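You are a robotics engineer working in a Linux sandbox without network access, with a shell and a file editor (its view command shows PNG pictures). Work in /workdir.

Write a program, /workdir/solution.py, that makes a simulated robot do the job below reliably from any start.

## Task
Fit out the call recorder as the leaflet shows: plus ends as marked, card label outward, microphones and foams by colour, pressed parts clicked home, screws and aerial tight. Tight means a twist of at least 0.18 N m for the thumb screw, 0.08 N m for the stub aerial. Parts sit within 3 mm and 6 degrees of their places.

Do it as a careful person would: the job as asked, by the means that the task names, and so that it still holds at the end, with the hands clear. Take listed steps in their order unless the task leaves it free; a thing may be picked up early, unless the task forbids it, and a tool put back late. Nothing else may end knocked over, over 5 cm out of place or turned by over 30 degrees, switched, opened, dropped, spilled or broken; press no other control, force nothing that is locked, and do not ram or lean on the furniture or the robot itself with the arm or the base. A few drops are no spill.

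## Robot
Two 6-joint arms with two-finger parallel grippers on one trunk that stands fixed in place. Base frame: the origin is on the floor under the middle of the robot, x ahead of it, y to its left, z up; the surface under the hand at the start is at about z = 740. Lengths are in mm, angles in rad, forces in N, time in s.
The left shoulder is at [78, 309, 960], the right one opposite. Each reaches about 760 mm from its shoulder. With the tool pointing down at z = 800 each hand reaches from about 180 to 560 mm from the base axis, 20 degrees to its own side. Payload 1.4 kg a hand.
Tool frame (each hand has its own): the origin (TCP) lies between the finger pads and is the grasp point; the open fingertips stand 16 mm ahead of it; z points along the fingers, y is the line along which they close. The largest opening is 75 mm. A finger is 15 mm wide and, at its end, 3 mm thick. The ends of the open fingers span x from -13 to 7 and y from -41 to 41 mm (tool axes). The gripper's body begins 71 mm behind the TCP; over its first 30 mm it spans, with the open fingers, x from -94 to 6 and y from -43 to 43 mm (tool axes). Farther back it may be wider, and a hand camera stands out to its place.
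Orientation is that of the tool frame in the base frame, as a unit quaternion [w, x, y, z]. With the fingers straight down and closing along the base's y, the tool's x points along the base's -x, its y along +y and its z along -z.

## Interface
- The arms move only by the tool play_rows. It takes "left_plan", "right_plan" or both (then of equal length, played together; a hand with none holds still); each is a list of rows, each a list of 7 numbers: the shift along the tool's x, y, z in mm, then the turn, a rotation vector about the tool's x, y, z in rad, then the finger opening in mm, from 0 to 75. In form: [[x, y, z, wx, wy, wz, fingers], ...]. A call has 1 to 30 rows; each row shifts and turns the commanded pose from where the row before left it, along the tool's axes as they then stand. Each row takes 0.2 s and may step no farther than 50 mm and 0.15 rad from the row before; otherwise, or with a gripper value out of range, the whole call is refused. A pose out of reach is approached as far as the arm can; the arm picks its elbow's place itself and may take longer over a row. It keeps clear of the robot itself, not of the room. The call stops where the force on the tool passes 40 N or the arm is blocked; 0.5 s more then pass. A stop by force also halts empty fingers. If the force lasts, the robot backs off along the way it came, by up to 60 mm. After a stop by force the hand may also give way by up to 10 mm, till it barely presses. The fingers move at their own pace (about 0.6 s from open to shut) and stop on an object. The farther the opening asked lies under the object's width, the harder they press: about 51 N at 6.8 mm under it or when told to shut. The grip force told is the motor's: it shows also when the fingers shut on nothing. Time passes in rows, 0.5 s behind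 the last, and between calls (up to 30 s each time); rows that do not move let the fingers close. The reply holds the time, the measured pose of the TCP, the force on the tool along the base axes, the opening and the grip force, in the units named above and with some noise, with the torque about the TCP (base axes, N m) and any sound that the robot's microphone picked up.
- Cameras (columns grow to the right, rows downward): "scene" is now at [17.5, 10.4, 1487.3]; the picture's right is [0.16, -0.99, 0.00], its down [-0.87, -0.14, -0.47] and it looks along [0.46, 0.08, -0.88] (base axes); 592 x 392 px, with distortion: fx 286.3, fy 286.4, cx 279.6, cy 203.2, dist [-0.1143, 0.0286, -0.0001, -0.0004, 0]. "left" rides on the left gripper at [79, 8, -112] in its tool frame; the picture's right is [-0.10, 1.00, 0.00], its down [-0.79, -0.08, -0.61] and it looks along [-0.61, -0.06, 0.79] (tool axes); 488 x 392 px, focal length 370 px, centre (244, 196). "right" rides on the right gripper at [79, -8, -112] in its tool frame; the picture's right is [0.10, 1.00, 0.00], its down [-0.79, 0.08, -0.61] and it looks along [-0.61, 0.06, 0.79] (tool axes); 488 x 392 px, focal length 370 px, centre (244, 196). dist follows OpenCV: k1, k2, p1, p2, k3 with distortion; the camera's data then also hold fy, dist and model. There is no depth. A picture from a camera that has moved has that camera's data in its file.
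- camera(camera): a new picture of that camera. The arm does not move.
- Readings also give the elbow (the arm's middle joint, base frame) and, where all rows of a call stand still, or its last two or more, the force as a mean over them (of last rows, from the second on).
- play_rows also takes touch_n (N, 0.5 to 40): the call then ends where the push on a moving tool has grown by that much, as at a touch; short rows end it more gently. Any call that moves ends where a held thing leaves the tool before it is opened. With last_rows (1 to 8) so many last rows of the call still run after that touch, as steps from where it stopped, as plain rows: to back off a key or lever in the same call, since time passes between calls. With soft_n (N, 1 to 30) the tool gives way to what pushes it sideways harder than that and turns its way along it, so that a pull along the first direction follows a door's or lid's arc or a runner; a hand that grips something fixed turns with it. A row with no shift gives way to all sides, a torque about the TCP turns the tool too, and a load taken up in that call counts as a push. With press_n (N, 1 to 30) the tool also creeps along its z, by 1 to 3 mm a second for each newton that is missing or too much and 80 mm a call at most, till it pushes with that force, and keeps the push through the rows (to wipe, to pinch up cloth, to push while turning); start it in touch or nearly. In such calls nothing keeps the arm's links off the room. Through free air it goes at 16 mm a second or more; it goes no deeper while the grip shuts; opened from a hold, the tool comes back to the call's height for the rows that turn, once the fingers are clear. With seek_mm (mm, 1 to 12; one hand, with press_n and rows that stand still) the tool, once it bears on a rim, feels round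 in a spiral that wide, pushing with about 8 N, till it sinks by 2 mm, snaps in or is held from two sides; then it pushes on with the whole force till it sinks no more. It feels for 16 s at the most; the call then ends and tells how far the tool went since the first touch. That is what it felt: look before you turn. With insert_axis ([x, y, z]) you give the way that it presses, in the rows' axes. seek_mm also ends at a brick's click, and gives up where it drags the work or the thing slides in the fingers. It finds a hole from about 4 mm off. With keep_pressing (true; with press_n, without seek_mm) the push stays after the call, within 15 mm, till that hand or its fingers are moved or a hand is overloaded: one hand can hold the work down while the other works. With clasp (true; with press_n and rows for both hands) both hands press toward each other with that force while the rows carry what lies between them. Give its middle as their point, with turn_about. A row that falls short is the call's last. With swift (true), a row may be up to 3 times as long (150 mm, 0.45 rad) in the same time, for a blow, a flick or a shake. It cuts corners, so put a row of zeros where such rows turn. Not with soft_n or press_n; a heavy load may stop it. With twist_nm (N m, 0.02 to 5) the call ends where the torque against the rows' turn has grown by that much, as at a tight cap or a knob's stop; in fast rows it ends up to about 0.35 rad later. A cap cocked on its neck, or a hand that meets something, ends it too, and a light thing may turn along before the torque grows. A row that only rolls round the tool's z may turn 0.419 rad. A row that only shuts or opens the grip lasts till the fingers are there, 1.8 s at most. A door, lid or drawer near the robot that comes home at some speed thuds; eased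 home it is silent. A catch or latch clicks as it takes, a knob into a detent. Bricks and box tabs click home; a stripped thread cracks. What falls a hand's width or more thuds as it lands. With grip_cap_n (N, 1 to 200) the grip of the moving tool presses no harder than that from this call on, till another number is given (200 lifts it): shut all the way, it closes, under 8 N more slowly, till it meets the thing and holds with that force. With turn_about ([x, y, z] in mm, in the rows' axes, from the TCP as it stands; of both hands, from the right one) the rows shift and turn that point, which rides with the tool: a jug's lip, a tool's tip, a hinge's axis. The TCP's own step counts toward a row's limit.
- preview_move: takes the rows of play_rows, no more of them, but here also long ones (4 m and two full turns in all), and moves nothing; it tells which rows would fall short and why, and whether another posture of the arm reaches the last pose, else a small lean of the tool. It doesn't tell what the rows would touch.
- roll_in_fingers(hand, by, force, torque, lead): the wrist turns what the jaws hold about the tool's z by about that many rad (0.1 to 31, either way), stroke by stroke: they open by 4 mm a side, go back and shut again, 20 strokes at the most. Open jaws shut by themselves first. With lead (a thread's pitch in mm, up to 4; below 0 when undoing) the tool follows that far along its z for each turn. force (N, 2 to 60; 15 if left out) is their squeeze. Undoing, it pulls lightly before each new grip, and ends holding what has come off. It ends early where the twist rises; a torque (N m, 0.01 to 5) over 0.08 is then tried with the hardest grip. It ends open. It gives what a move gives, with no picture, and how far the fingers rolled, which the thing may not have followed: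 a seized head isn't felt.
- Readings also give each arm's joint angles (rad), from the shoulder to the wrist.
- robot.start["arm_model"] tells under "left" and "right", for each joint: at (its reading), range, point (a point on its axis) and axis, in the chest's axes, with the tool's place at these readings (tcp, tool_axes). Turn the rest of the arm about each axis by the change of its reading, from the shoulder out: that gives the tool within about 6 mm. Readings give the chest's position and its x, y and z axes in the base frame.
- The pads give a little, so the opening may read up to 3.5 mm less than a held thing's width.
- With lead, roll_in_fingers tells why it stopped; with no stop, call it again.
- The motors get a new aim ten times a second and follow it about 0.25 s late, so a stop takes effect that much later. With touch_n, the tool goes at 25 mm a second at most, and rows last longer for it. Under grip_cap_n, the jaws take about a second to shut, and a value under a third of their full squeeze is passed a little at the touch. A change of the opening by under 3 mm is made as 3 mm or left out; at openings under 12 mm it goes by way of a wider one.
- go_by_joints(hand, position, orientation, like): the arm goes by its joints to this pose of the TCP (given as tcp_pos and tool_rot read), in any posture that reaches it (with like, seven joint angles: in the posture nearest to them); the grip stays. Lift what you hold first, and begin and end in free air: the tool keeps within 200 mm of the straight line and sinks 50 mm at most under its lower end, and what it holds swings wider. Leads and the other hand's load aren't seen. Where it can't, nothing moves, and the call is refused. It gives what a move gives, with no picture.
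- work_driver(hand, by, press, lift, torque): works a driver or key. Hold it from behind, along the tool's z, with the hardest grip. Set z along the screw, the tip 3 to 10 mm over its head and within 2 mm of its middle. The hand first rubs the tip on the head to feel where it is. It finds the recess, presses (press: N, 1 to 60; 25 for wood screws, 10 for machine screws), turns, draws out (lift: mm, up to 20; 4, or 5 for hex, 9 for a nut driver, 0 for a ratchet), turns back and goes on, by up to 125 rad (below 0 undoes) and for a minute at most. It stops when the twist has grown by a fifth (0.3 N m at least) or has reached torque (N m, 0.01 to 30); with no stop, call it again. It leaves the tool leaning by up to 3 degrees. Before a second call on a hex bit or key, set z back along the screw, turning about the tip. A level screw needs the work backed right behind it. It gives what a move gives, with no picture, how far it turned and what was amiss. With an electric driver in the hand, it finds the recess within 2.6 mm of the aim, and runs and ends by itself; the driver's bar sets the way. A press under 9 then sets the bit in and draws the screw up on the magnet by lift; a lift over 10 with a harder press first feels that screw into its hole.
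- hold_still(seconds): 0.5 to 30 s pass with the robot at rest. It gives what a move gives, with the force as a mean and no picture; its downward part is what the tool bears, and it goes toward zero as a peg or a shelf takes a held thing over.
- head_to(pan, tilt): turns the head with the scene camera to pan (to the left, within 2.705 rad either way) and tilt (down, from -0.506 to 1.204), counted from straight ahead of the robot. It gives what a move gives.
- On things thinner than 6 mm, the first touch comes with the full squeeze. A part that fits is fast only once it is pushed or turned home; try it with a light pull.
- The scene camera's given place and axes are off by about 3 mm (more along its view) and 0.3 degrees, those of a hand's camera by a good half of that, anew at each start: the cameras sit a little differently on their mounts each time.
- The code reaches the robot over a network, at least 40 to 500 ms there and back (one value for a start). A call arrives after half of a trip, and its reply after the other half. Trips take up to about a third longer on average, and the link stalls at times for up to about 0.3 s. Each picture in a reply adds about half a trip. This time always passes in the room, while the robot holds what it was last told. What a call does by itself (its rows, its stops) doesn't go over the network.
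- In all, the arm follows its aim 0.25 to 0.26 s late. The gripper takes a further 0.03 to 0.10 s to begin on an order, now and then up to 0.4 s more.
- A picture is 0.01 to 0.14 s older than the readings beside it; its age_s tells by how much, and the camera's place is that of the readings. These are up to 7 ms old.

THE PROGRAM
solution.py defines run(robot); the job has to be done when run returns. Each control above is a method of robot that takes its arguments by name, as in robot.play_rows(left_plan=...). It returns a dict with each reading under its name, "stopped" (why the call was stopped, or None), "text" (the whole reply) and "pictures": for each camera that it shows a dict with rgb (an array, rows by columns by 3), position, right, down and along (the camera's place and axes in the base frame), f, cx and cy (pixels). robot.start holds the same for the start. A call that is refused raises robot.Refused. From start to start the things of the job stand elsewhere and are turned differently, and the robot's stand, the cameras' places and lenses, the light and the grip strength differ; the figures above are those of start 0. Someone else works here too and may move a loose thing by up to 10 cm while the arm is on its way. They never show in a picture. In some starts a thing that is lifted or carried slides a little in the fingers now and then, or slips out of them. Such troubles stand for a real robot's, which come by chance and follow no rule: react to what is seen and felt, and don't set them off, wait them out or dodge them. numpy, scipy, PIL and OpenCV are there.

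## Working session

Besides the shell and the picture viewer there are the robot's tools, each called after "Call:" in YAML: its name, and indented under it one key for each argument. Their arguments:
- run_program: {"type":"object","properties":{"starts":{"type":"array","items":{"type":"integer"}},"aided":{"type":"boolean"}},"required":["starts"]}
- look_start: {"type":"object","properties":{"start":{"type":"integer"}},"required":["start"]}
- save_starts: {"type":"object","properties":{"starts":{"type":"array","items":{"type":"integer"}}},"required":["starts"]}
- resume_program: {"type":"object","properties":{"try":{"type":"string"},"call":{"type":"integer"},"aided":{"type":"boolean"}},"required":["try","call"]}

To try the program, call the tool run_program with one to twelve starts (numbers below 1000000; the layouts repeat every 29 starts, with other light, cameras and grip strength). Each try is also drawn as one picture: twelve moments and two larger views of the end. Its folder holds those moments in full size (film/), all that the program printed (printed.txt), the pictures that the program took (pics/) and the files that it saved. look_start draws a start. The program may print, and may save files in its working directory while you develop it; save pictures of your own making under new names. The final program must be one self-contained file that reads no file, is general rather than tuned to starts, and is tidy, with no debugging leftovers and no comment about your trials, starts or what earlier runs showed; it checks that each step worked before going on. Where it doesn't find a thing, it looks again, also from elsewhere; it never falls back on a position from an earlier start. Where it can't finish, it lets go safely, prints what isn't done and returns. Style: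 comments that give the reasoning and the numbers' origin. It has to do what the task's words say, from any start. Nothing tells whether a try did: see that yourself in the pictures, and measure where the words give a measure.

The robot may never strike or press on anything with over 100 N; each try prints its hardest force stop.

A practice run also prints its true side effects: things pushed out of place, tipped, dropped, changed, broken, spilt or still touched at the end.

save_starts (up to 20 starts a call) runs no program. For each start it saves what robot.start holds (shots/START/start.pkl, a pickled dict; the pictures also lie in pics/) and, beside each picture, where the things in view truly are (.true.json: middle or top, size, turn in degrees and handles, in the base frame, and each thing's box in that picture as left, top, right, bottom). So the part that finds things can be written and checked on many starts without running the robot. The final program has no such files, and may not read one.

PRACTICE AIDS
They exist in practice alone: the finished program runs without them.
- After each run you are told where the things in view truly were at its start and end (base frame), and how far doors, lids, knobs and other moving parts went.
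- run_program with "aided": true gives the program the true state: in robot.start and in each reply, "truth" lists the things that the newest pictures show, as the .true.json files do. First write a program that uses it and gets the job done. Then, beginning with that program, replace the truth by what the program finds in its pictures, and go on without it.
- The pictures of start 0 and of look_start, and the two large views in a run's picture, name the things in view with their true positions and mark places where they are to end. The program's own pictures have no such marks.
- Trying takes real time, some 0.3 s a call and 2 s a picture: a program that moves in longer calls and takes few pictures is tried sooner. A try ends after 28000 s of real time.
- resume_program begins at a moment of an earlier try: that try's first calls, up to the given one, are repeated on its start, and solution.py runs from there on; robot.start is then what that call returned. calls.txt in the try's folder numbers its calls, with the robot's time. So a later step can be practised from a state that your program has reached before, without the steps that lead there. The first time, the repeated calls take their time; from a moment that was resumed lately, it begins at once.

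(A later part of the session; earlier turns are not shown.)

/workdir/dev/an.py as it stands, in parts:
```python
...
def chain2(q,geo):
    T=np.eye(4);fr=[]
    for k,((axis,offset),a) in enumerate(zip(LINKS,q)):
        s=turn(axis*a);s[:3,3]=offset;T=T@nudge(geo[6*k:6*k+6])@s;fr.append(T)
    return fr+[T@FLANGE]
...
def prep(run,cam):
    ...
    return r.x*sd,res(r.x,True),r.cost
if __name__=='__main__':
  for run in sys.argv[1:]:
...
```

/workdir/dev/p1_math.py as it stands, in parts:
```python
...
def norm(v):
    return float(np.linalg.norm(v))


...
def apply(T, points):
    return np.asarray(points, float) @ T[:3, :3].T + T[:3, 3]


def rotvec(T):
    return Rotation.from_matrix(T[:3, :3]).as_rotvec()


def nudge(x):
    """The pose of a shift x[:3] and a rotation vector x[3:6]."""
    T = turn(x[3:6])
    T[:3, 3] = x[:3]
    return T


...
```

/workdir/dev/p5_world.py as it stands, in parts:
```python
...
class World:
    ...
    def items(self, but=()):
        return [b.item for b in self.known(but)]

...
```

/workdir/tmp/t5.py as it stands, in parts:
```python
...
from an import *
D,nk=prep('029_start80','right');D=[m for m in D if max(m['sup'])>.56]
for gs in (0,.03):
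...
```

View /workdir/tmp/a.png

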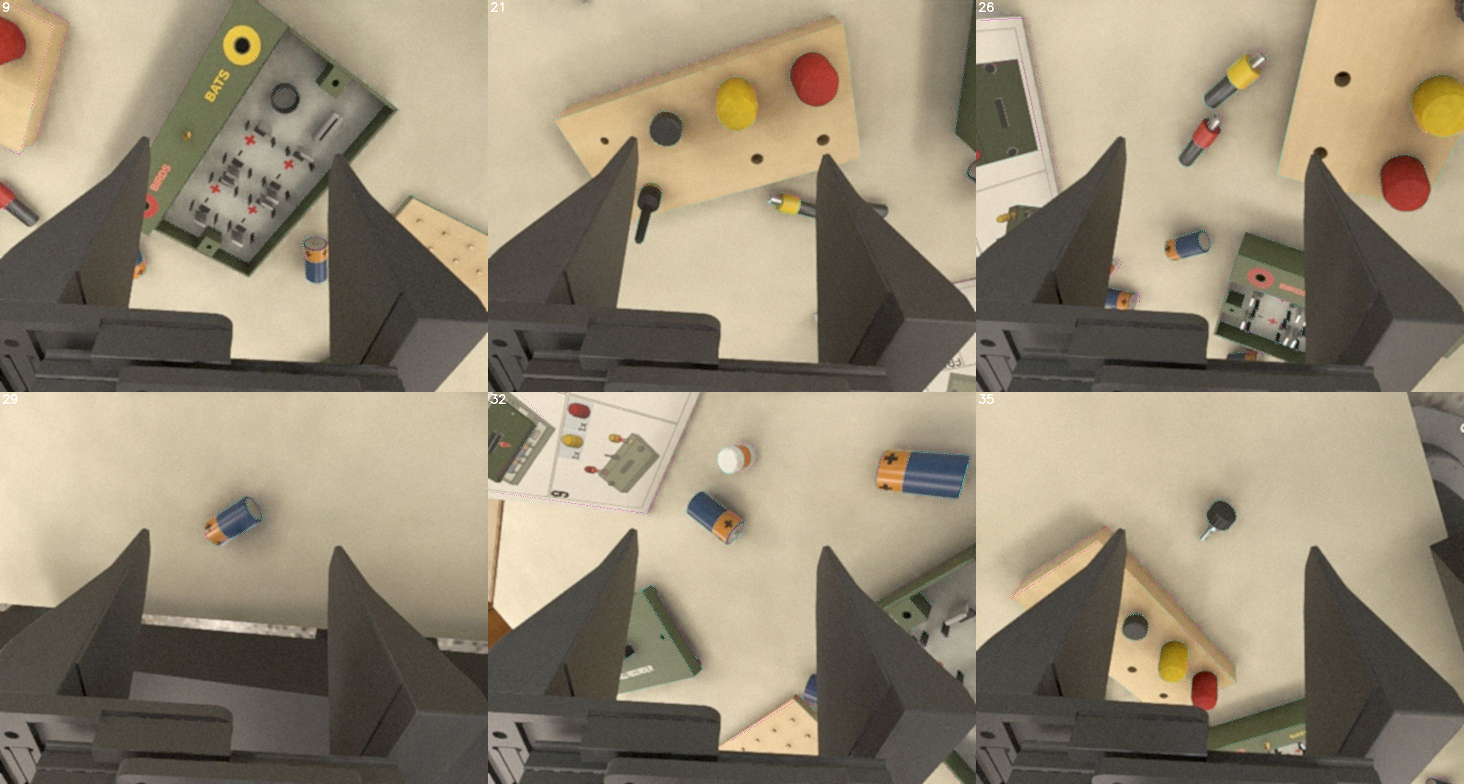

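```bash
cd /workdir/dev && cat > an2.py <<'EOF'
from an import *
def solve2(D,nk,js,foot,mount=(1.5,.003),gs=0,geo=None):
    cam=D[0]['cam'];geo=np.zeros(36) if geo is None else geo;gi=np.flatnonzero(geo)
    sd=np.r_[js,[foot[0]]*3,[foot[1]]*3,[mount[0]]*3,[mount[1]]*3,np.tile([.4,.4,.005],nk),geo[gi],[gs]*6 if gs else []]
    def res(u,raw=False):
        x=u*sd;out=[];g=np.zeros(36);g[gi]=x[18+3*nk:18+3*nk+len(gi)]
        for m in D:
            C=m['stand']@nudge(x[6:12])@chain2(m['q']+x[:6]+(m['g']*x[-6:] if gs else 0),g)[-1]@nudge(x[12:18])@MOUNT[cam]
            p=x[18+3*m['k']:21+3*m['k']];Tt=m['true']@nudge(np.r_[p[:2],0,0,0,p[2]]);Te=C@m['rel']
            k=CASE if m['name']=='case' else LID
            e=np.r_[apply(Te,k.middle)-apply(Tt,k.middle),rotvec(Te@inv(Tt))]
            if 'W' not in m: m['W']=np.linalg.cholesky(np.linalg.inv(np.linalg.inv(m['H']+np.eye(6)*1e-3)+np.diag(np.repeat([1,.005],3)**2))).T
            out.append(e if raw else m['W']@e)
        return np.array(out) if raw else np.r_[np.ravel(out),u]
    r=least_squares(res,np.zeros(len(sd)),max_nfev=5)
    return r.x*sd,res(r.x,True),r.cost
def data(run,cam,n=24):
    D,nk=prep(run,cam);D=[m for m in D if m['sup'][0]>.56 and norm(m['xs'][0][:2]-m['xs'][1][:2])<2 or (run=='029_start80' and m['sup'][1]>.6)]
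    keep=[]
    for m in D:
        if all(norm(m['q']-o['q'])>.15 for o in keep): keep.append(m)
    keep=keep[:n];ks={}
    for m in keep: m['k']=ks.setdefault(m['k'],len(ks))
    return keep,len(ks)
if __name__=='__main__':
  for run in sys.argv[1:]:
    for cam in ('left','right'):
        D,nk=data(run,cam)
        if len(D)<6: continue
        print(run,cam,len(D))
        for name,a in dict(base=dict(js=[.015,.015,.015,.035,.035,.04],foot=(5,.01)),joints=dict(js=[.1]*6,foot=(1,.002)),both=dict(js=[.1]*6,foot=(20,.002)),tool=dict(js=[.1]*6,foot=(1,.002),mount=(10,.05))).items():
            x,e,c=solve2(D,nk,**a);print(f'  {name:7}',round(c),(x[:6]*1e3).round(),x[6:9].round(),(x[9:12]*1e3).round(),*([x[12:15].round(),(x[15:18]*1e3).round()] if name=='tool' else []),flush=True)
EOF
(OMP_NUM_THREADS=1 python an2.py 029_start69 029_start71  > ../tmp/a1.txt 2>&1 &); OMP_NUM_THREADS=1 timeout 500 python an2.py 029_start80 029_start79 029_start82; sleep 15; cat ../tmp/a1.txt
```

```text
029_start80 right 6
  base    61 [ 11.  23. -12. 120. -40.  37.] [21. -3.  3.] [-6. 11.  5.]
  joints  69 [ -1.  80. -96. 158. -42.  52.] [ 2. -0.  0.] [ 1.  0. -0.]
  both    43 [ 23.  40. -16. 123. -42.  32.] [23. -6.  4.] [-0.  0.  0.]
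  tool    61 [  1.  80. -88. 150. -45.  39.] [ 2. -0. -0.] [1. 0. 0.] [-5.  0. -5.] [ -4.  -1. -10.]
029_start79 left 23
  base    91 [  7.  20.   1.  35. -35. -17.] [10.  2. -6.] [-10. -13.   3.]
  joints  155 [ 13.  19.   1.  30. -36. -17.] [ 8.  1. -2.] [-6. -7.  0.]
  both    100 [ 10.   7.   5.  36. -36. -16.] [11.  2. -7.] [-5. -5.  0.]
  tool    153 [ 13.  19.   1.  30. -36. -15.] [ 8.  1. -3.] [-6. -7.  0.] [-1.  1. -3.] [-2. -2.  2.]
029_start79 right 9
  base    31 [-11.   8.   9. -26.  42. -11.] [-2. -2.  3.] [-6.  1. -5.]
  joints  33 [-16.   2.  17. -26.  40. -10.] [-1. -0.  1.] [-1. -0. -0.]
  both    29 [-18.  12.  19. -36.  41.  -8.] [-3. -1.  6.] [-1. -1. -0.]
  tool    25 [-16.   6.  26. -39.  40.  -9.] [-1. -0.  0.] [-1. -0. -0.] [-0.  0. -8.] [ 0. -5.  2.]
029_start82 left 13
  base    49 [ -5.  17. -13.  59.  -0.   6.] [11.  4. -8.] [-5. -3. -2.]
  joints  103 [ -2.  24. -20.  58.   0.   4.] [ 7.  2. -3.] [-3. -2. -0.]
  both    44 [ -7.  13. -15.  61.  -1.   7.] [12.  4. -9.] [-2. -1. -0.]
  tool    101 [ -2.  24. -21.  59.   1.   4.] [ 7.  2. -3.] [-3. -2. -0.] [ 2. -2.  3.] [-0. -2.  1.]
029_start82 right 24
  base    26 [ -4.  11.   4. -10.  11. -47.] [-3. -2. -1.] [  3. -14.  -2.]
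  joints  32 [ -8.  -6.  13. -14.  12. -45.] [-1. -1.  0.] [ 0. -3. -0.]
  both    30 [ -6.  -3.  10. -13.  12. -46.] [-1. -2.  0.] [ 1. -3. -0.]
  tool    30 [ -9.  -6.  13. -14.  12. -36.] [-1. -1.  0.] [ 0. -3. -0.] [ 0. -0.  0.] [ 6. -2.  9.]
029_start69 left 17
  base    52 [ 12.   9.  -2. -24. -58.  -9.] [-4.  3. -3.] [-8. -4.  5.]
  joints  63 [ 19.   2.   7. -29. -59.  -9.] [-2.  2. -1.] [-4.  0.  0.]
  both    54 [ 18.   3.  -1. -23. -59.  -9.] [-4.  3. -3.] [-4. -1.  0.]
  tool    59 [ 19.   3.   7. -30. -59.  -7.] [-2.  2. -1.] [-4.  1.  0.] [ 1. -0. -4.] [-1. -5.  2.]
029_start69 right 21
  base    35 [  3.  -2.  -1.   2. -27.  26.] [ 1.  2. -2.] [-0. -1.  1.]
  joints  38 [  6.   1.  -3.   1. -27.  26.] [ 1.  1. -1.] [-0. -0.  0.]
  both    34 [  5.  -3.  -1.   2. -27.  26.] [ 1.  2. -2.] [-0. -0.  0.]
  tool    36 [  7.   2.  -3.   0. -27.  21.] [ 1.  1. -1.] [-0. -0.  0.] [ 3. -0. -1.] [-1.  1. -5.]
029_start71 left 17
  base    43 [ -6.  33.   2. -26.  44.  49.] [-4. -0.  0.] [-11. -20.  -3.]
  joints  60 [-10.  16.   7. -26.  43.  48.] [-1. -0.  1.] [-3. -6. -0.]
  both    57 [ -9.  19.   9. -30.  44.  48.] [-2. -1.  3.] [-2. -6. -0.]
  tool    56 [-10.  15.   8. -26.  43.  37.] [-1. -1.  1.] [-2. -6. -0.] [ 1.  1. -2.] [  0.  -8. -10.]
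029_start71 right 24
  base    45 [ -5.  15.   3. -41.  25.  85.] [-9.  1.  3.] [ -1. -13.  -2.]
  joints  73 [ -1.   0.  10. -40.  24.  84.] [-5. -1.  1.] [-3. -5.  0.]
  both    50 [ -7.   8.   9. -46.  25.  86.] [-8.  1.  5.] [-3. -6. -0.]
  tool    63 [ -0.   2.  11. -43.  24.  67.] [-5. -1.  1.] [-3. -4.  0.] [ 4.  0. -5.] [ -4.  -7. -17.]
```

```bash
cd /workdir && ls && ls dev && wc -l dev/p*.py && cat tmp/f.sh && ls runs | tail -12
```

```text
dev
pics
runs
shots
solution.py
start0
tmp
__pycache__
an.py
an2.py
ba.py
base0.py
build.py
drv1.py
drv_full.py
drv_part.py
dry.py
dv.py
ed.py
gm.py
gm2.py
head.txt
hx.py
mc.py
meas.py
old_p3.py
old_p4.py
ov.py
p1_math.py
p2_models.py
p3_vision.py
p4_arm.py
p5_world.py
p6_plan.py
p7_hands.py
p8_job.py
rv.py
sheet.py
tw.py
   168 dev/p1_math.py
   194 dev/p2_models.py
   360 dev/p3_vision.py
   431 dev/p4_arm.py
   363 dev/p5_world.py
   232 dev/p6_plan.py
   351 dev/p7_hands.py
   563 dev/p8_job.py
  2662 total
f(){ grep -v "trim \|     move\|still?" /workdir/runs/$1/log.txt | sed 's/np.float64//g' | awk -F'[][ ]' -v a=$2 -v b=$3 '$2>=a && $2<=b' | cut -c1-${4:-200}; }
g(){ grep "!!\|relay\|case to\|thud\|crack\|drag \|=====\|check .* False False\|check .* False True" /workdir/runs/$1/log.txt | sed 's/np.float64//g; s/  */ /g' | awk -F'[][ ]' -v a=${2:-0} -v b=${3:-9999} '$2>=a && $2<=b' | cut -c1-${4:-125}; }
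028_start60
028_start66
028_start68
028_start69
029_start69
029_start71
029_start76
029_start77
029_start79
029_start80
029_start82
029_start86
```

```bash
cd /workdir && cat dev/p4_arm.py
```

```text
from p3_vision import *


def log(*a):  # DEV
    pass  # DEV


# --------------------------------------------------------------------- arm
# Joint angles q are counted from the posture with the upper arm upright and
# the tool straight down; the lengths are those of robot.start["arm_model"].
HALF = np.pi / 2
LOW = np.array([-2.58, -1.536, 0.035 - HALF, -1.536 - HALF, -1.536, -2.059])
HIGH = np.array([2.58, 2.059, 3.054 - HALF, 1.536 - HALF, 1.536, 2.059])
LINKS = [(Z, (0, 0, 0)), (Y, (20, 0, 0)), (Y, (0, 0, 264)), (Y, (245, 0, 60)), (X, (0, 0, -74)), (Z, (0, 0, 0))]
DOWN = turn(np.pi * Y)
FLANGE = DOWN @ shift(44, 0, 166.3)
FOREARM, BEND = np.hypot(245, 60), np.arctan2(245, 60)
# The hand cameras' mean places on the tool; each start's own is measured.
MOUNT = {"left": shift(78.55, 8.07, -110.89) @ turn((-0.4940, -0.5450, 1.6024)),
         "right": shift(79.19, -7.81, -111.47) @ turn((-0.5327, -0.4831, 1.4159))}
# Measured on the joints: stiffness in N mm / rad; the lag behind the command that
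# friction causes, its scatter, and half the play between motor and link, in rad.
STIFF = np.array([80, 80, 80, 10, 10, 10]) * 1e3
DRAG = np.array([5.5, 19, 14, 12, 12, 10]) * 1e-3
SCATTER = np.array([2.2, 5, 5, 4, 3.5, 3.5]) * 1e-3
PLAY = np.array([3, 0, 0, 0, 1.5, 1.5]) * 1e-3
# What a fit of joint offsets and the foot's place leaves over, in mm and rad.
STRAY = np.repeat([0.6, 0.003], 3)
ROW_GRAIN = np.repeat([0.1, np.radians(0.01)], 3)       # the steps in which rows are taken
JOINT_SETS = [np.flatnonzero([k >> j & 1 for j in range(6)]) for k in range(1, 64)]


def chain(q):
    """The six joints' frames and the tool's, seen from the arm's foot."""
    frames, T = [], np.eye(4)
    for (axis, offset), angle in zip(LINKS, q):
        step = turn(axis * angle)
        step[:3, 3] = offset
        T = T @ step
        frames.append(T)
    return frames + [T @ FLANGE]


def angles(T):
    """The inverse of chain() with the elbow up; None out of reach."""
    wrist = T[:3, 3] - T[:3, :3] @ (44, 0, 166.3)
    swing = np.arctan2(wrist[1], wrist[0])
    M = (turn(-swing * Z) @ T @ DOWN)[:3, :3]
    pitch = np.arctan2(M[0, 2], M[2, 2])
    x, z = np.hypot(*wrist[:2]) - 20 + 74 * np.sin(pitch), wrist[2] + 74 * np.cos(pitch)
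    cos = (x * x + z * z - 264 ** 2 - FOREARM ** 2) / (2 * 264 * FOREARM)
    if abs(cos) > 1:
        return None
    elbow = np.arccos(cos)
    shoulder = np.arctan2(x, z) - np.arctan2(FOREARM * np.sin(elbow), 264 + FOREARM * cos)
    return np.array([swing, shoulder, elbow - BEND, pitch - shoulder - elbow + BEND,
                     np.arcsin(min(max(-M[1, 2], -1), 1)), np.arctan2(M[1, 0], M[1, 1])])


def slack(q):
    """How far a posture is from the joints' ends and from the stretched elbow."""
    return float(min((q - LOW).min(), (HIGH - q).min(), 0.35 * (q[2] + BEND - 0.12)))


def jacobian(frames, point):
    """Shift of a point, and the turn, for each joint (base axes)."""
    axes = np.array([F[:3, :3] @ axis for F, (axis, _) in zip(frames, LINKS)])
    return np.vstack([np.cross(axes, point - np.array([F[:3, 3] for F in frames[:6]])).T, axes.T])


def finger_balls():
    """Balls (x, y, z, radius) that fill the finger on the +y side when shut."""
    balls = []
    for z in (14.8, 10, 5, 0, -6, -13, -21, -30, -40, -50, -60):
        far, inner, outer = (np.interp(z, SECTIONS[:, 0], SECTIONS[:, k]) for k in (1, 2, 3))
        r = (outer - inner) / 2
        balls += [(x, inner + r, z, r) for x in np.linspace(far + r, 6.4 - r, int((6.4 - far) / (4 + r)) + 1)]
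    return np.array(balls)


FINGER = finger_balls()
PALM = np.array([(x, y, -86, 15) for x in (-79, -56, -33, -9) for y in (-29, -10, 10, 29)]
                + [(x, y, z, 4) for x in (-90, 2) for y in np.linspace(-40, 40, 7) for z in (-75, -97)]
                + [(x, y, z, r) for x, z, r in ((-86, -67, 7), (-74, -56, 6)) for y in np.linspace(-36, 36, 7)]     # a rack
                + [(-44, 0, z, 34) for z in (-115, -140, -166)]
                + [(x, 0, -124, 10) for x in range(-5, 80, 14)]       # the camera's stalk
                + [(86, 0, -122, 26)], float)                         # the camera, on either hand


def hand_balls(opening):
    finger = FINGER + (0, opening / 2, 0, 0)
    return np.vstack([finger, finger * (1, -1, 1, 1), PALM])


def moved(T, balls):
    return np.c_[apply(T, balls[:, :3]), balls[:, 3]]


def read_pose(reply, name):
    T = shift(reply[name + "_tcp_pos"])
    T[:3, :3] = Rotation.from_quat(np.roll(reply[name + "_tool_rot"], -1)).as_matrix()
    return T


def camera_pose(picture):
    return frame(picture["right"], picture["along"], picture["position"])


class Obstacles:
    """Boxes and cylinders, as (pose, half sizes, is round), and the table."""

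    def __init__(self, solids, balls=None):
        self.poses = np.array([s[0] for s in solids]).reshape(-1, 4, 4)
        self.half = np.array([s[1] for s in solids], float).reshape(-1, 3)
        self.round = np.array([s[2] for s in solids], bool)
        self.span = np.einsum("kij,kj->ki", np.abs(self.poses[:, :3, :3]), self.half)
        self.balls = balls      # the other arm

    def distances(self, balls, far=30.0, table=True):
        """Each ball's distance from the nearest obstacle, `far` at most."""
        p, r = balls[:, :3], balls[:, 3]
        out = np.minimum(p[:, 2] - TABLE, far + r) if table else far + r
        close = (np.abs(p[:, None] - self.poses[:, :3, 3]) < self.span + (r + far)[:, None, None]).all(-1)
        i, k = np.nonzero(close)
        local = np.abs(np.einsum("ni,nij->nj", p[i] - self.poses[k, :3, 3], self.poses[k, :3, :3]))
        local[:, 0] = np.where(self.round[k], np.hypot(local[:, 0], local[:, 1]), local[:, 0])
        local[self.round[k], 1] = -1e3
        d = local - self.half[k]
        np.minimum.at(out, i, np.sqrt((np.maximum(d, 0) ** 2).sum(1)) + np.minimum(d.max(1, initial=-1e3), 0))
        if self.balls is not None:
            # The robot keeps its arms apart by itself; 20 mm more spares it that.
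            big = np.flatnonzero(r > 12)
            apart = np.linalg.norm(p[big, None] - self.balls[:, :3], axis=-1) - self.balls[:, 3]
            out[big] = np.minimum(out[big], apart.min(1) - 20)
        return out - r

    def clearance(self, balls, **options):
        return float(self.distances(balls, **options).min())


class Belief:
    """A Kalman filter over the errors of arms, cameras and things. Each look
    ties a thing to a camera, and so mends both by what is least sure."""

    def __init__(self):
        self.cov, self.nodes = np.zeros((0, 0)), []

    def add(self, node, spread):
        node.slot = slice(len(self.cov), len(self.cov) + len(spread))
        self.cov = np.pad(self.cov, (0, len(spread)))
        self.nodes.append(node)
        self.reset(node.slot, spread)

    def reset(self, slot, spread):
        self.cov[slot] = self.cov[:, slot] = 0
        self.loosen(slot, spread)

    def loosen(self, slot, spread):
        self.cov[slot, slot] += np.diag(np.square(spread))

    def update(self, A, S, x, C):
        """A maps the errors to a motion of covariance S, which was found to be x with covariance C."""
        K = self.cov @ A.T @ np.linalg.inv(S)
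        self.cov -= K @ (S - C) @ K.T
        self.cov = (self.cov + self.cov.T) / 2
        for node in self.nodes:
            node.correct(K[node.slot] @ x)


class Body:
    """A thing or the head's camera. It lies at `local` on its parent: the
    base (None), another thing or a hand."""

    def __init__(self, belief, name, kind=None):
        self.belief, self.name, self.kind = belief, name, kind
        self.parent, self.local = None, np.eye(4)
        self.known = self.sure = self.fitted = False        # sure: a hand's camera has seen it there
        self.unseen = None      # which spots of the table are still to be searched for it
        belief.add(self, np.zeros(6))

    @property
    def base(self):
        return np.eye(4) if self.parent is None else self.parent.pose

    @property
    def pose(self):
        return self.base @ self.local

    @property
    def centre(self):
        return apply(self.pose, self.kind.middle if self.kind else np.zeros(3))

    @property
    def item(self):
        return self.kind.mesh, self.pose

    def rides(self, other):
        return self.parent is other or (isinstance(self.parent, Body) and self.parent.rides(other))

    def put(self, pose, spread, parent=None):
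        """Sets the pose, with its scatter in the parent's axes."""
        self.parent, self.known = parent, True
        self.local = inv(self.base) @ pose
        self.belief.reset(self.slot, spread)

    def motion(self, point):
        """How each error of the filter moves a point of this body."""
        A = np.zeros((6, len(self.belief.cov))) if self.parent is None else self.parent.motion(point)
        A[:, self.slot] = lever(self.base, self.centre, point)
        return A

    def correct(self, x):
        self.local = about(apply(self.local, self.kind.middle if self.kind else np.zeros(3)), x) @ self.local


class Arm:
    """One arm. All poses are true ones: the readings' errors (an offset on each
    joint, a misplaced foot and a stray rest at the tool) are measured by eye."""

    def __init__(self, robot, belief, name):
        self.robot, self.belief, self.name = robot, belief, name
        self.side = 1 if name == "left" else -1
        self.stand = shift(60, 300 * self.side, 960)
        self.error = np.zeros(18)
        belief.add(self, np.r_[[0.015, 0.015, 0.015, 0.035, 0.035, 0.04], [5] * 3, [0.01] * 3, STRAY])
        self.correct(self.error)
        self.mount = MOUNT[name]
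        self.q = np.zeros(6)
        self.drag, self.bias = DRAG.copy(), np.zeros(6)     # each joint's lag is learnt: bias +- drag
        self.heard = ""
        self.load, self.load_at = np.zeros(3), np.zeros(3)      # the force it is to exert, and where on the tool
        self.take(robot.start)
        self.grip = min(self.width, 75)
        self.start_anew()

    def start_anew(self):
        """Takes the commanded joint angles, and the pose that the rows add up to, from the readings."""
        self.aim, self.sent = self.motors.copy(), chain(self.motors)[-1]

    def correct(self, x):
        self.error = self.error + x
        self.foot, self.stray = self.stand @ nudge(self.error[6:12]), nudge(self.error[12:])

    def motion(self, point):
        frames, A = self.frames(self.q), np.zeros((6, len(self.belief.cov)))
        A[:, self.slot] = np.hstack([jacobian(frames, point), lever(self.foot, self.foot[:3, 3], point),
                                     lever(frames[-1], frames[-1][:3, 3], point)])
        return A

    def take(self, reply):
        s, a = self.side, np.radians(np.degrees(reply[self.name + "_joint angles"]).round(1))
        self.weigh(np.array([-s * a[0], a[1], a[3] - HALF, a[4] - HALF, s * (a[5] - HALF), s * a[6]]),
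                   read_pose(reply, self.name))
        self.width = reply[self.name + "_grip_width"]
        self.reply = reply

    def weigh(self, q, read):
        """The angles come in steps of 0.1 degrees (0.6 mrad of error), the tool's
        place to 0.1 mm and its turn to 0.8 mrad; all are weighed together."""
        frames = [self.stand @ F for F in chain(q)]
        T = frames[-1]
        J, noise = jacobian(frames, T[:3, 3]), np.diag((np.repeat([0.1, 8e-4], 3) / 6e-4) ** 2)
        self.motors = q + J.T @ np.linalg.solve(J @ J.T + noise, np.r_[(read - T)[:3, 3], rotvec(read @ inv(T))])
        q = np.clip(self.q, self.motors - PLAY, self.motors + PLAY)
        # The stray error and the bias belong to a posture, so they fade as the arm moves on.
        keep, part = np.exp(-norm(q - self.q) / 0.7), slice(self.slot.stop - 6, self.slot.stop)
        self.belief.cov[part] *= keep
        self.belief.cov[:, part] *= keep
        self.belief.loosen(part, STRAY * np.sqrt(1 - keep ** 2))
        self.correct(np.r_[np.zeros(12), (keep - 1) * self.error[12:]])
        self.q, self.bias = q, self.bias * keep

    def frames(self, q):
        frames = [self.foot @ F for F in chain(q + self.error[:6])]
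        return frames[:6] + [frames[6] @ self.stray]

    @property
    def pose(self):
        return self.frames(self.q)[-1]

    @property
    def told(self):
        """The tool's pose as the robot itself reckons it."""
        return self.stand @ chain(self.motors)[-1]

    def solve(self, T, margin=0.07):
        """The readings that put the tool at T, if it can go there."""
        q = angles(inv(self.foot) @ T @ inv(self.stray))
        if q is None or slack(q) < margin or slack(q - self.error[:6]) < margin:
            return None
        return q - self.error[:6]

    def balls(self, q, hand):
        """The arm as balls, given those that ride on the tool."""
        frames = self.frames(q)
        shoulder, elbow, wrist, bend = (frames[k][:3, 3] for k in (1, 2, 3, 4))
        along = np.linspace(0.2, 1, 5)[:, None]
        links = np.vstack([shoulder + (elbow - shoulder) * along, elbow + (wrist - elbow) * along,
                           bend + 40 * frames[3][:3, 0]])
        return np.vstack([moved(frames[-1], hand), np.c_[links, np.full(len(links), 46)]])

    def play(self, aims, **options):
        """Sends commanded joint angles as rows, cut to the rows' limits."""
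        rows, last = [], self.aim
        for aim in aims:
            # A command beyond the joints' ends would be cut short, and the count of rows lost.
            aim = np.clip(aim, np.maximum(LOW + 0.01, [-9, -9, 0.1 - BEND, -9, -9, -9]), HIGH - 0.01)
            n = int(np.abs(aim - last).max() / 0.14) + 1
            while True:
                poses = [chain(last + (aim - last) * k / n)[-1] for k in range(1, n + 1)]
                if all(norm(s[:3]) < 48 and norm(s[3:]) < 0.145 for s in map(gap, [self.sent] + poses, poses)):
                    break
                n += 1
            for T in poses:
                # The robot rounds each row. What is lost so goes into the next one, lest it add up.
                row = np.rint(gap(self.sent, T) / ROW_GRAIN) * ROW_GRAIN
                rows.append([*map(float, row), float(self.grip)])
                self.sent = self.sent @ nudge(row)
            last = aim
        self.aim = last.copy()
        for k in range(0, len(rows), 30):
            self.take(self.robot.play_rows(**{self.name + "_plan": rows[k:k + 30]}, **options))
            self.heard += self.reply["text"]
            if self.reply["stopped"]:
                self.start_anew()       # as the robot does after a stop
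                return False
            if "out of reach" in self.reply["text"]:
                self.resync()
                self.reply["stopped"] = "a row fell short"
                return False
        return True

    def resync(self):
        """Rows are relative, so where the command isn't known it is set anew."""
        T = self.told
        try:
            reply = self.robot.go_by_joints(hand=self.name, position=T[:3, 3].tolist(), like=self.reply[self.name + "_joint angles"],
                                            orientation=np.roll(Rotation.from_matrix(T[:3, :3]).as_quat(), 1).tolist())
        except self.robot.Refused:
            return      # too near to the trunk or the other arm; the next time will do
        self.start_anew()
        self.take(reply)

    def sag(self, q):
        """What the command must lead by, friction aside, for the joints to bear the load."""
        frames = self.frames(q)
        return self.bias + self.load @ jacobian(frames, apply(frames[-1], self.load_at))[:3] / STIFF

    def follow(self, path, rest=2, **options):
        """Goes along joint angles, leading each joint by its friction."""
        aims, last, full = [], self.q, self.drag + PLAY
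        lead = np.clip(self.aim - self.q - self.sag(self.q), -full, full)
        for q in path:
            lead = np.where(np.abs(q - last) > 1e-3, np.sign(q - last) * full, lead)
            aims.append(q + lead + self.sag(q))
            last = q
        return self.play(aims + aims[-1:] * rest, **options)

    def step(self, joints, moves, rows=1):
        """Moves these joints alone. The others are eased toward the middle of their friction, which holds them."""
        sag, shares = self.sag(self.q), np.minimum(np.arange(1, rows + 3) / rows, 1)[:, None]
        aims = np.tile(self.motors + sag + np.clip(self.aim - self.motors - sag, -0.4 * self.drag, 0.4 * self.drag), (rows + 2, 1))
        aims[:, joints] = (self.q + sag)[joints] + shares * moves + np.sign(moves) * (self.drag + PLAY)[joints]
        return self.play(aims)

    def trim(self, tip, goal, within, tries=8, drift=(0, 0)):
        """Brings the tool's point `tip` to where it is at the pose `goal`, within so much sideways
        (of a line that drifts by `drift` for each mm down), in height, in tilt and in yaw. The joints
        stick and slip, so each try moves only those that will do and that scatter least.
        Returns the last miss, in units of `within`."""
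        scale = np.eye(6)
        scale[:2, 2] = drift
        scale /= np.array(within)[[0, 0, 1, 2, 2, 3], None]

        def size(e):
            return max(norm(e[:2]), abs(e[2]), norm(e[3:5]), abs(e[5]))

        stuck = 0
        for k in range(tries + 1):
            frames = self.frames(self.q)
            point = apply(frames[-1], tip)
            miss = scale @ np.r_[apply(goal, tip) - point, rotvec(goal @ inv(frames[-1]))]
            log("   trim", miss / np.diag(scale) * (1, 1, 1, 1e3, 1e3, 1e3), self.bias * 1e3)  # DEV
            if size(miss) < 1 or k == tries:
                break
            J, options = scale @ jacobian(frames, point), []
            for joints in JOINT_SETS:
                moves = np.linalg.lstsq(J[:, joints], miss, rcond=None)[0]
                rest = size(miss - J[:, joints] @ moves)
                options.append((30 * max(rest - 0.8, 0) + rest + norm(J[:, joints] * SCATTER[joints]) + 5 * norm(moves), joints, moves))
            _, joints, moves = min(options, key=lambda o: o[0])
            log("     move", joints + 1, moves * 1e3)  # DEV
            before, ways = self.motors, np.sign(moves)
            if np.abs(moves).max() > 0.15 or stuck > 2 or not self.step(joints, moves):
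                break
            # A hand that stays far off, try after try, rests on something.
            stuck = stuck + 1 if norm(self.motors - before) < 0.15 * norm(moves) and norm(moves) > 0.012 else 0
            late = (self.aim - self.motors - self.sag(self.q))[joints] - ways * self.drag[joints]
            late = np.clip(late + 4e-3 * ways * (np.abs(self.motors - before)[joints] < 1e-3), -0.01, 0.01)
            self.bias[joints] = np.clip(self.bias[joints] + 0.35 * late, -0.035, 0.035)      # more than that is a touch
            self.drag[joints] = np.clip(self.drag[joints] + 0.12 * ways * late, 0.6 * DRAG[joints], 1.5 * DRAG[joints])
        return size(miss)

    def arc(self, tip):
        """Where the point `tip` goes, and the shoulder's turn, for each mm that the shoulder alone lowers it."""
        frames = self.frames(self.q)
        way = jacobian(frames, apply(frames[-1], tip))[:3, 1]
        return way / -way[2], 1 / -way[2]

    def dip(self, tip, depth):
        """Lowers the hand, 5 mm a row, by the shoulder alone, which keeps the other joints where they were trimmed."""
        return self.step([1], np.array([depth * self.arc(tip)[1]]), 1 + int(max(depth, 0) / 5))

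    def bear(self, tip, q, forces):
        """Stays at the angles q and pushes down at `tip` with each force in turn. Every joint
        gets just the lead that its share of the force needs, so nothing is shoved sideways."""
        frames = self.frames(q)
        share = -jacobian(frames, apply(frames[-1], tip))[2] / STIFF
        return self.play([q + self.sag(q) + share * f + np.clip(share * f, -DRAG, DRAG) * [0, 1, 1, 0, 0, 0] for f in forces])

    def line(self, T, step=15.0):
        """Joint angles along the straight way to T; None if it leaves the reach."""
        start = self.pose
        way = gap(start, T)
        n = int(max(norm(way[:3]) / step, norm(way[3:]) / min(step / 70, 0.08))) + 1
        path = [self.solve(start @ nudge(way * k / n), 0.02) for k in range(1, n + 1)]
        return None if any(q is None for q in path) else path

    def set_grip(self, opening, **options):
        self.grip = opening
        return self.play([self.aim], **options)
```

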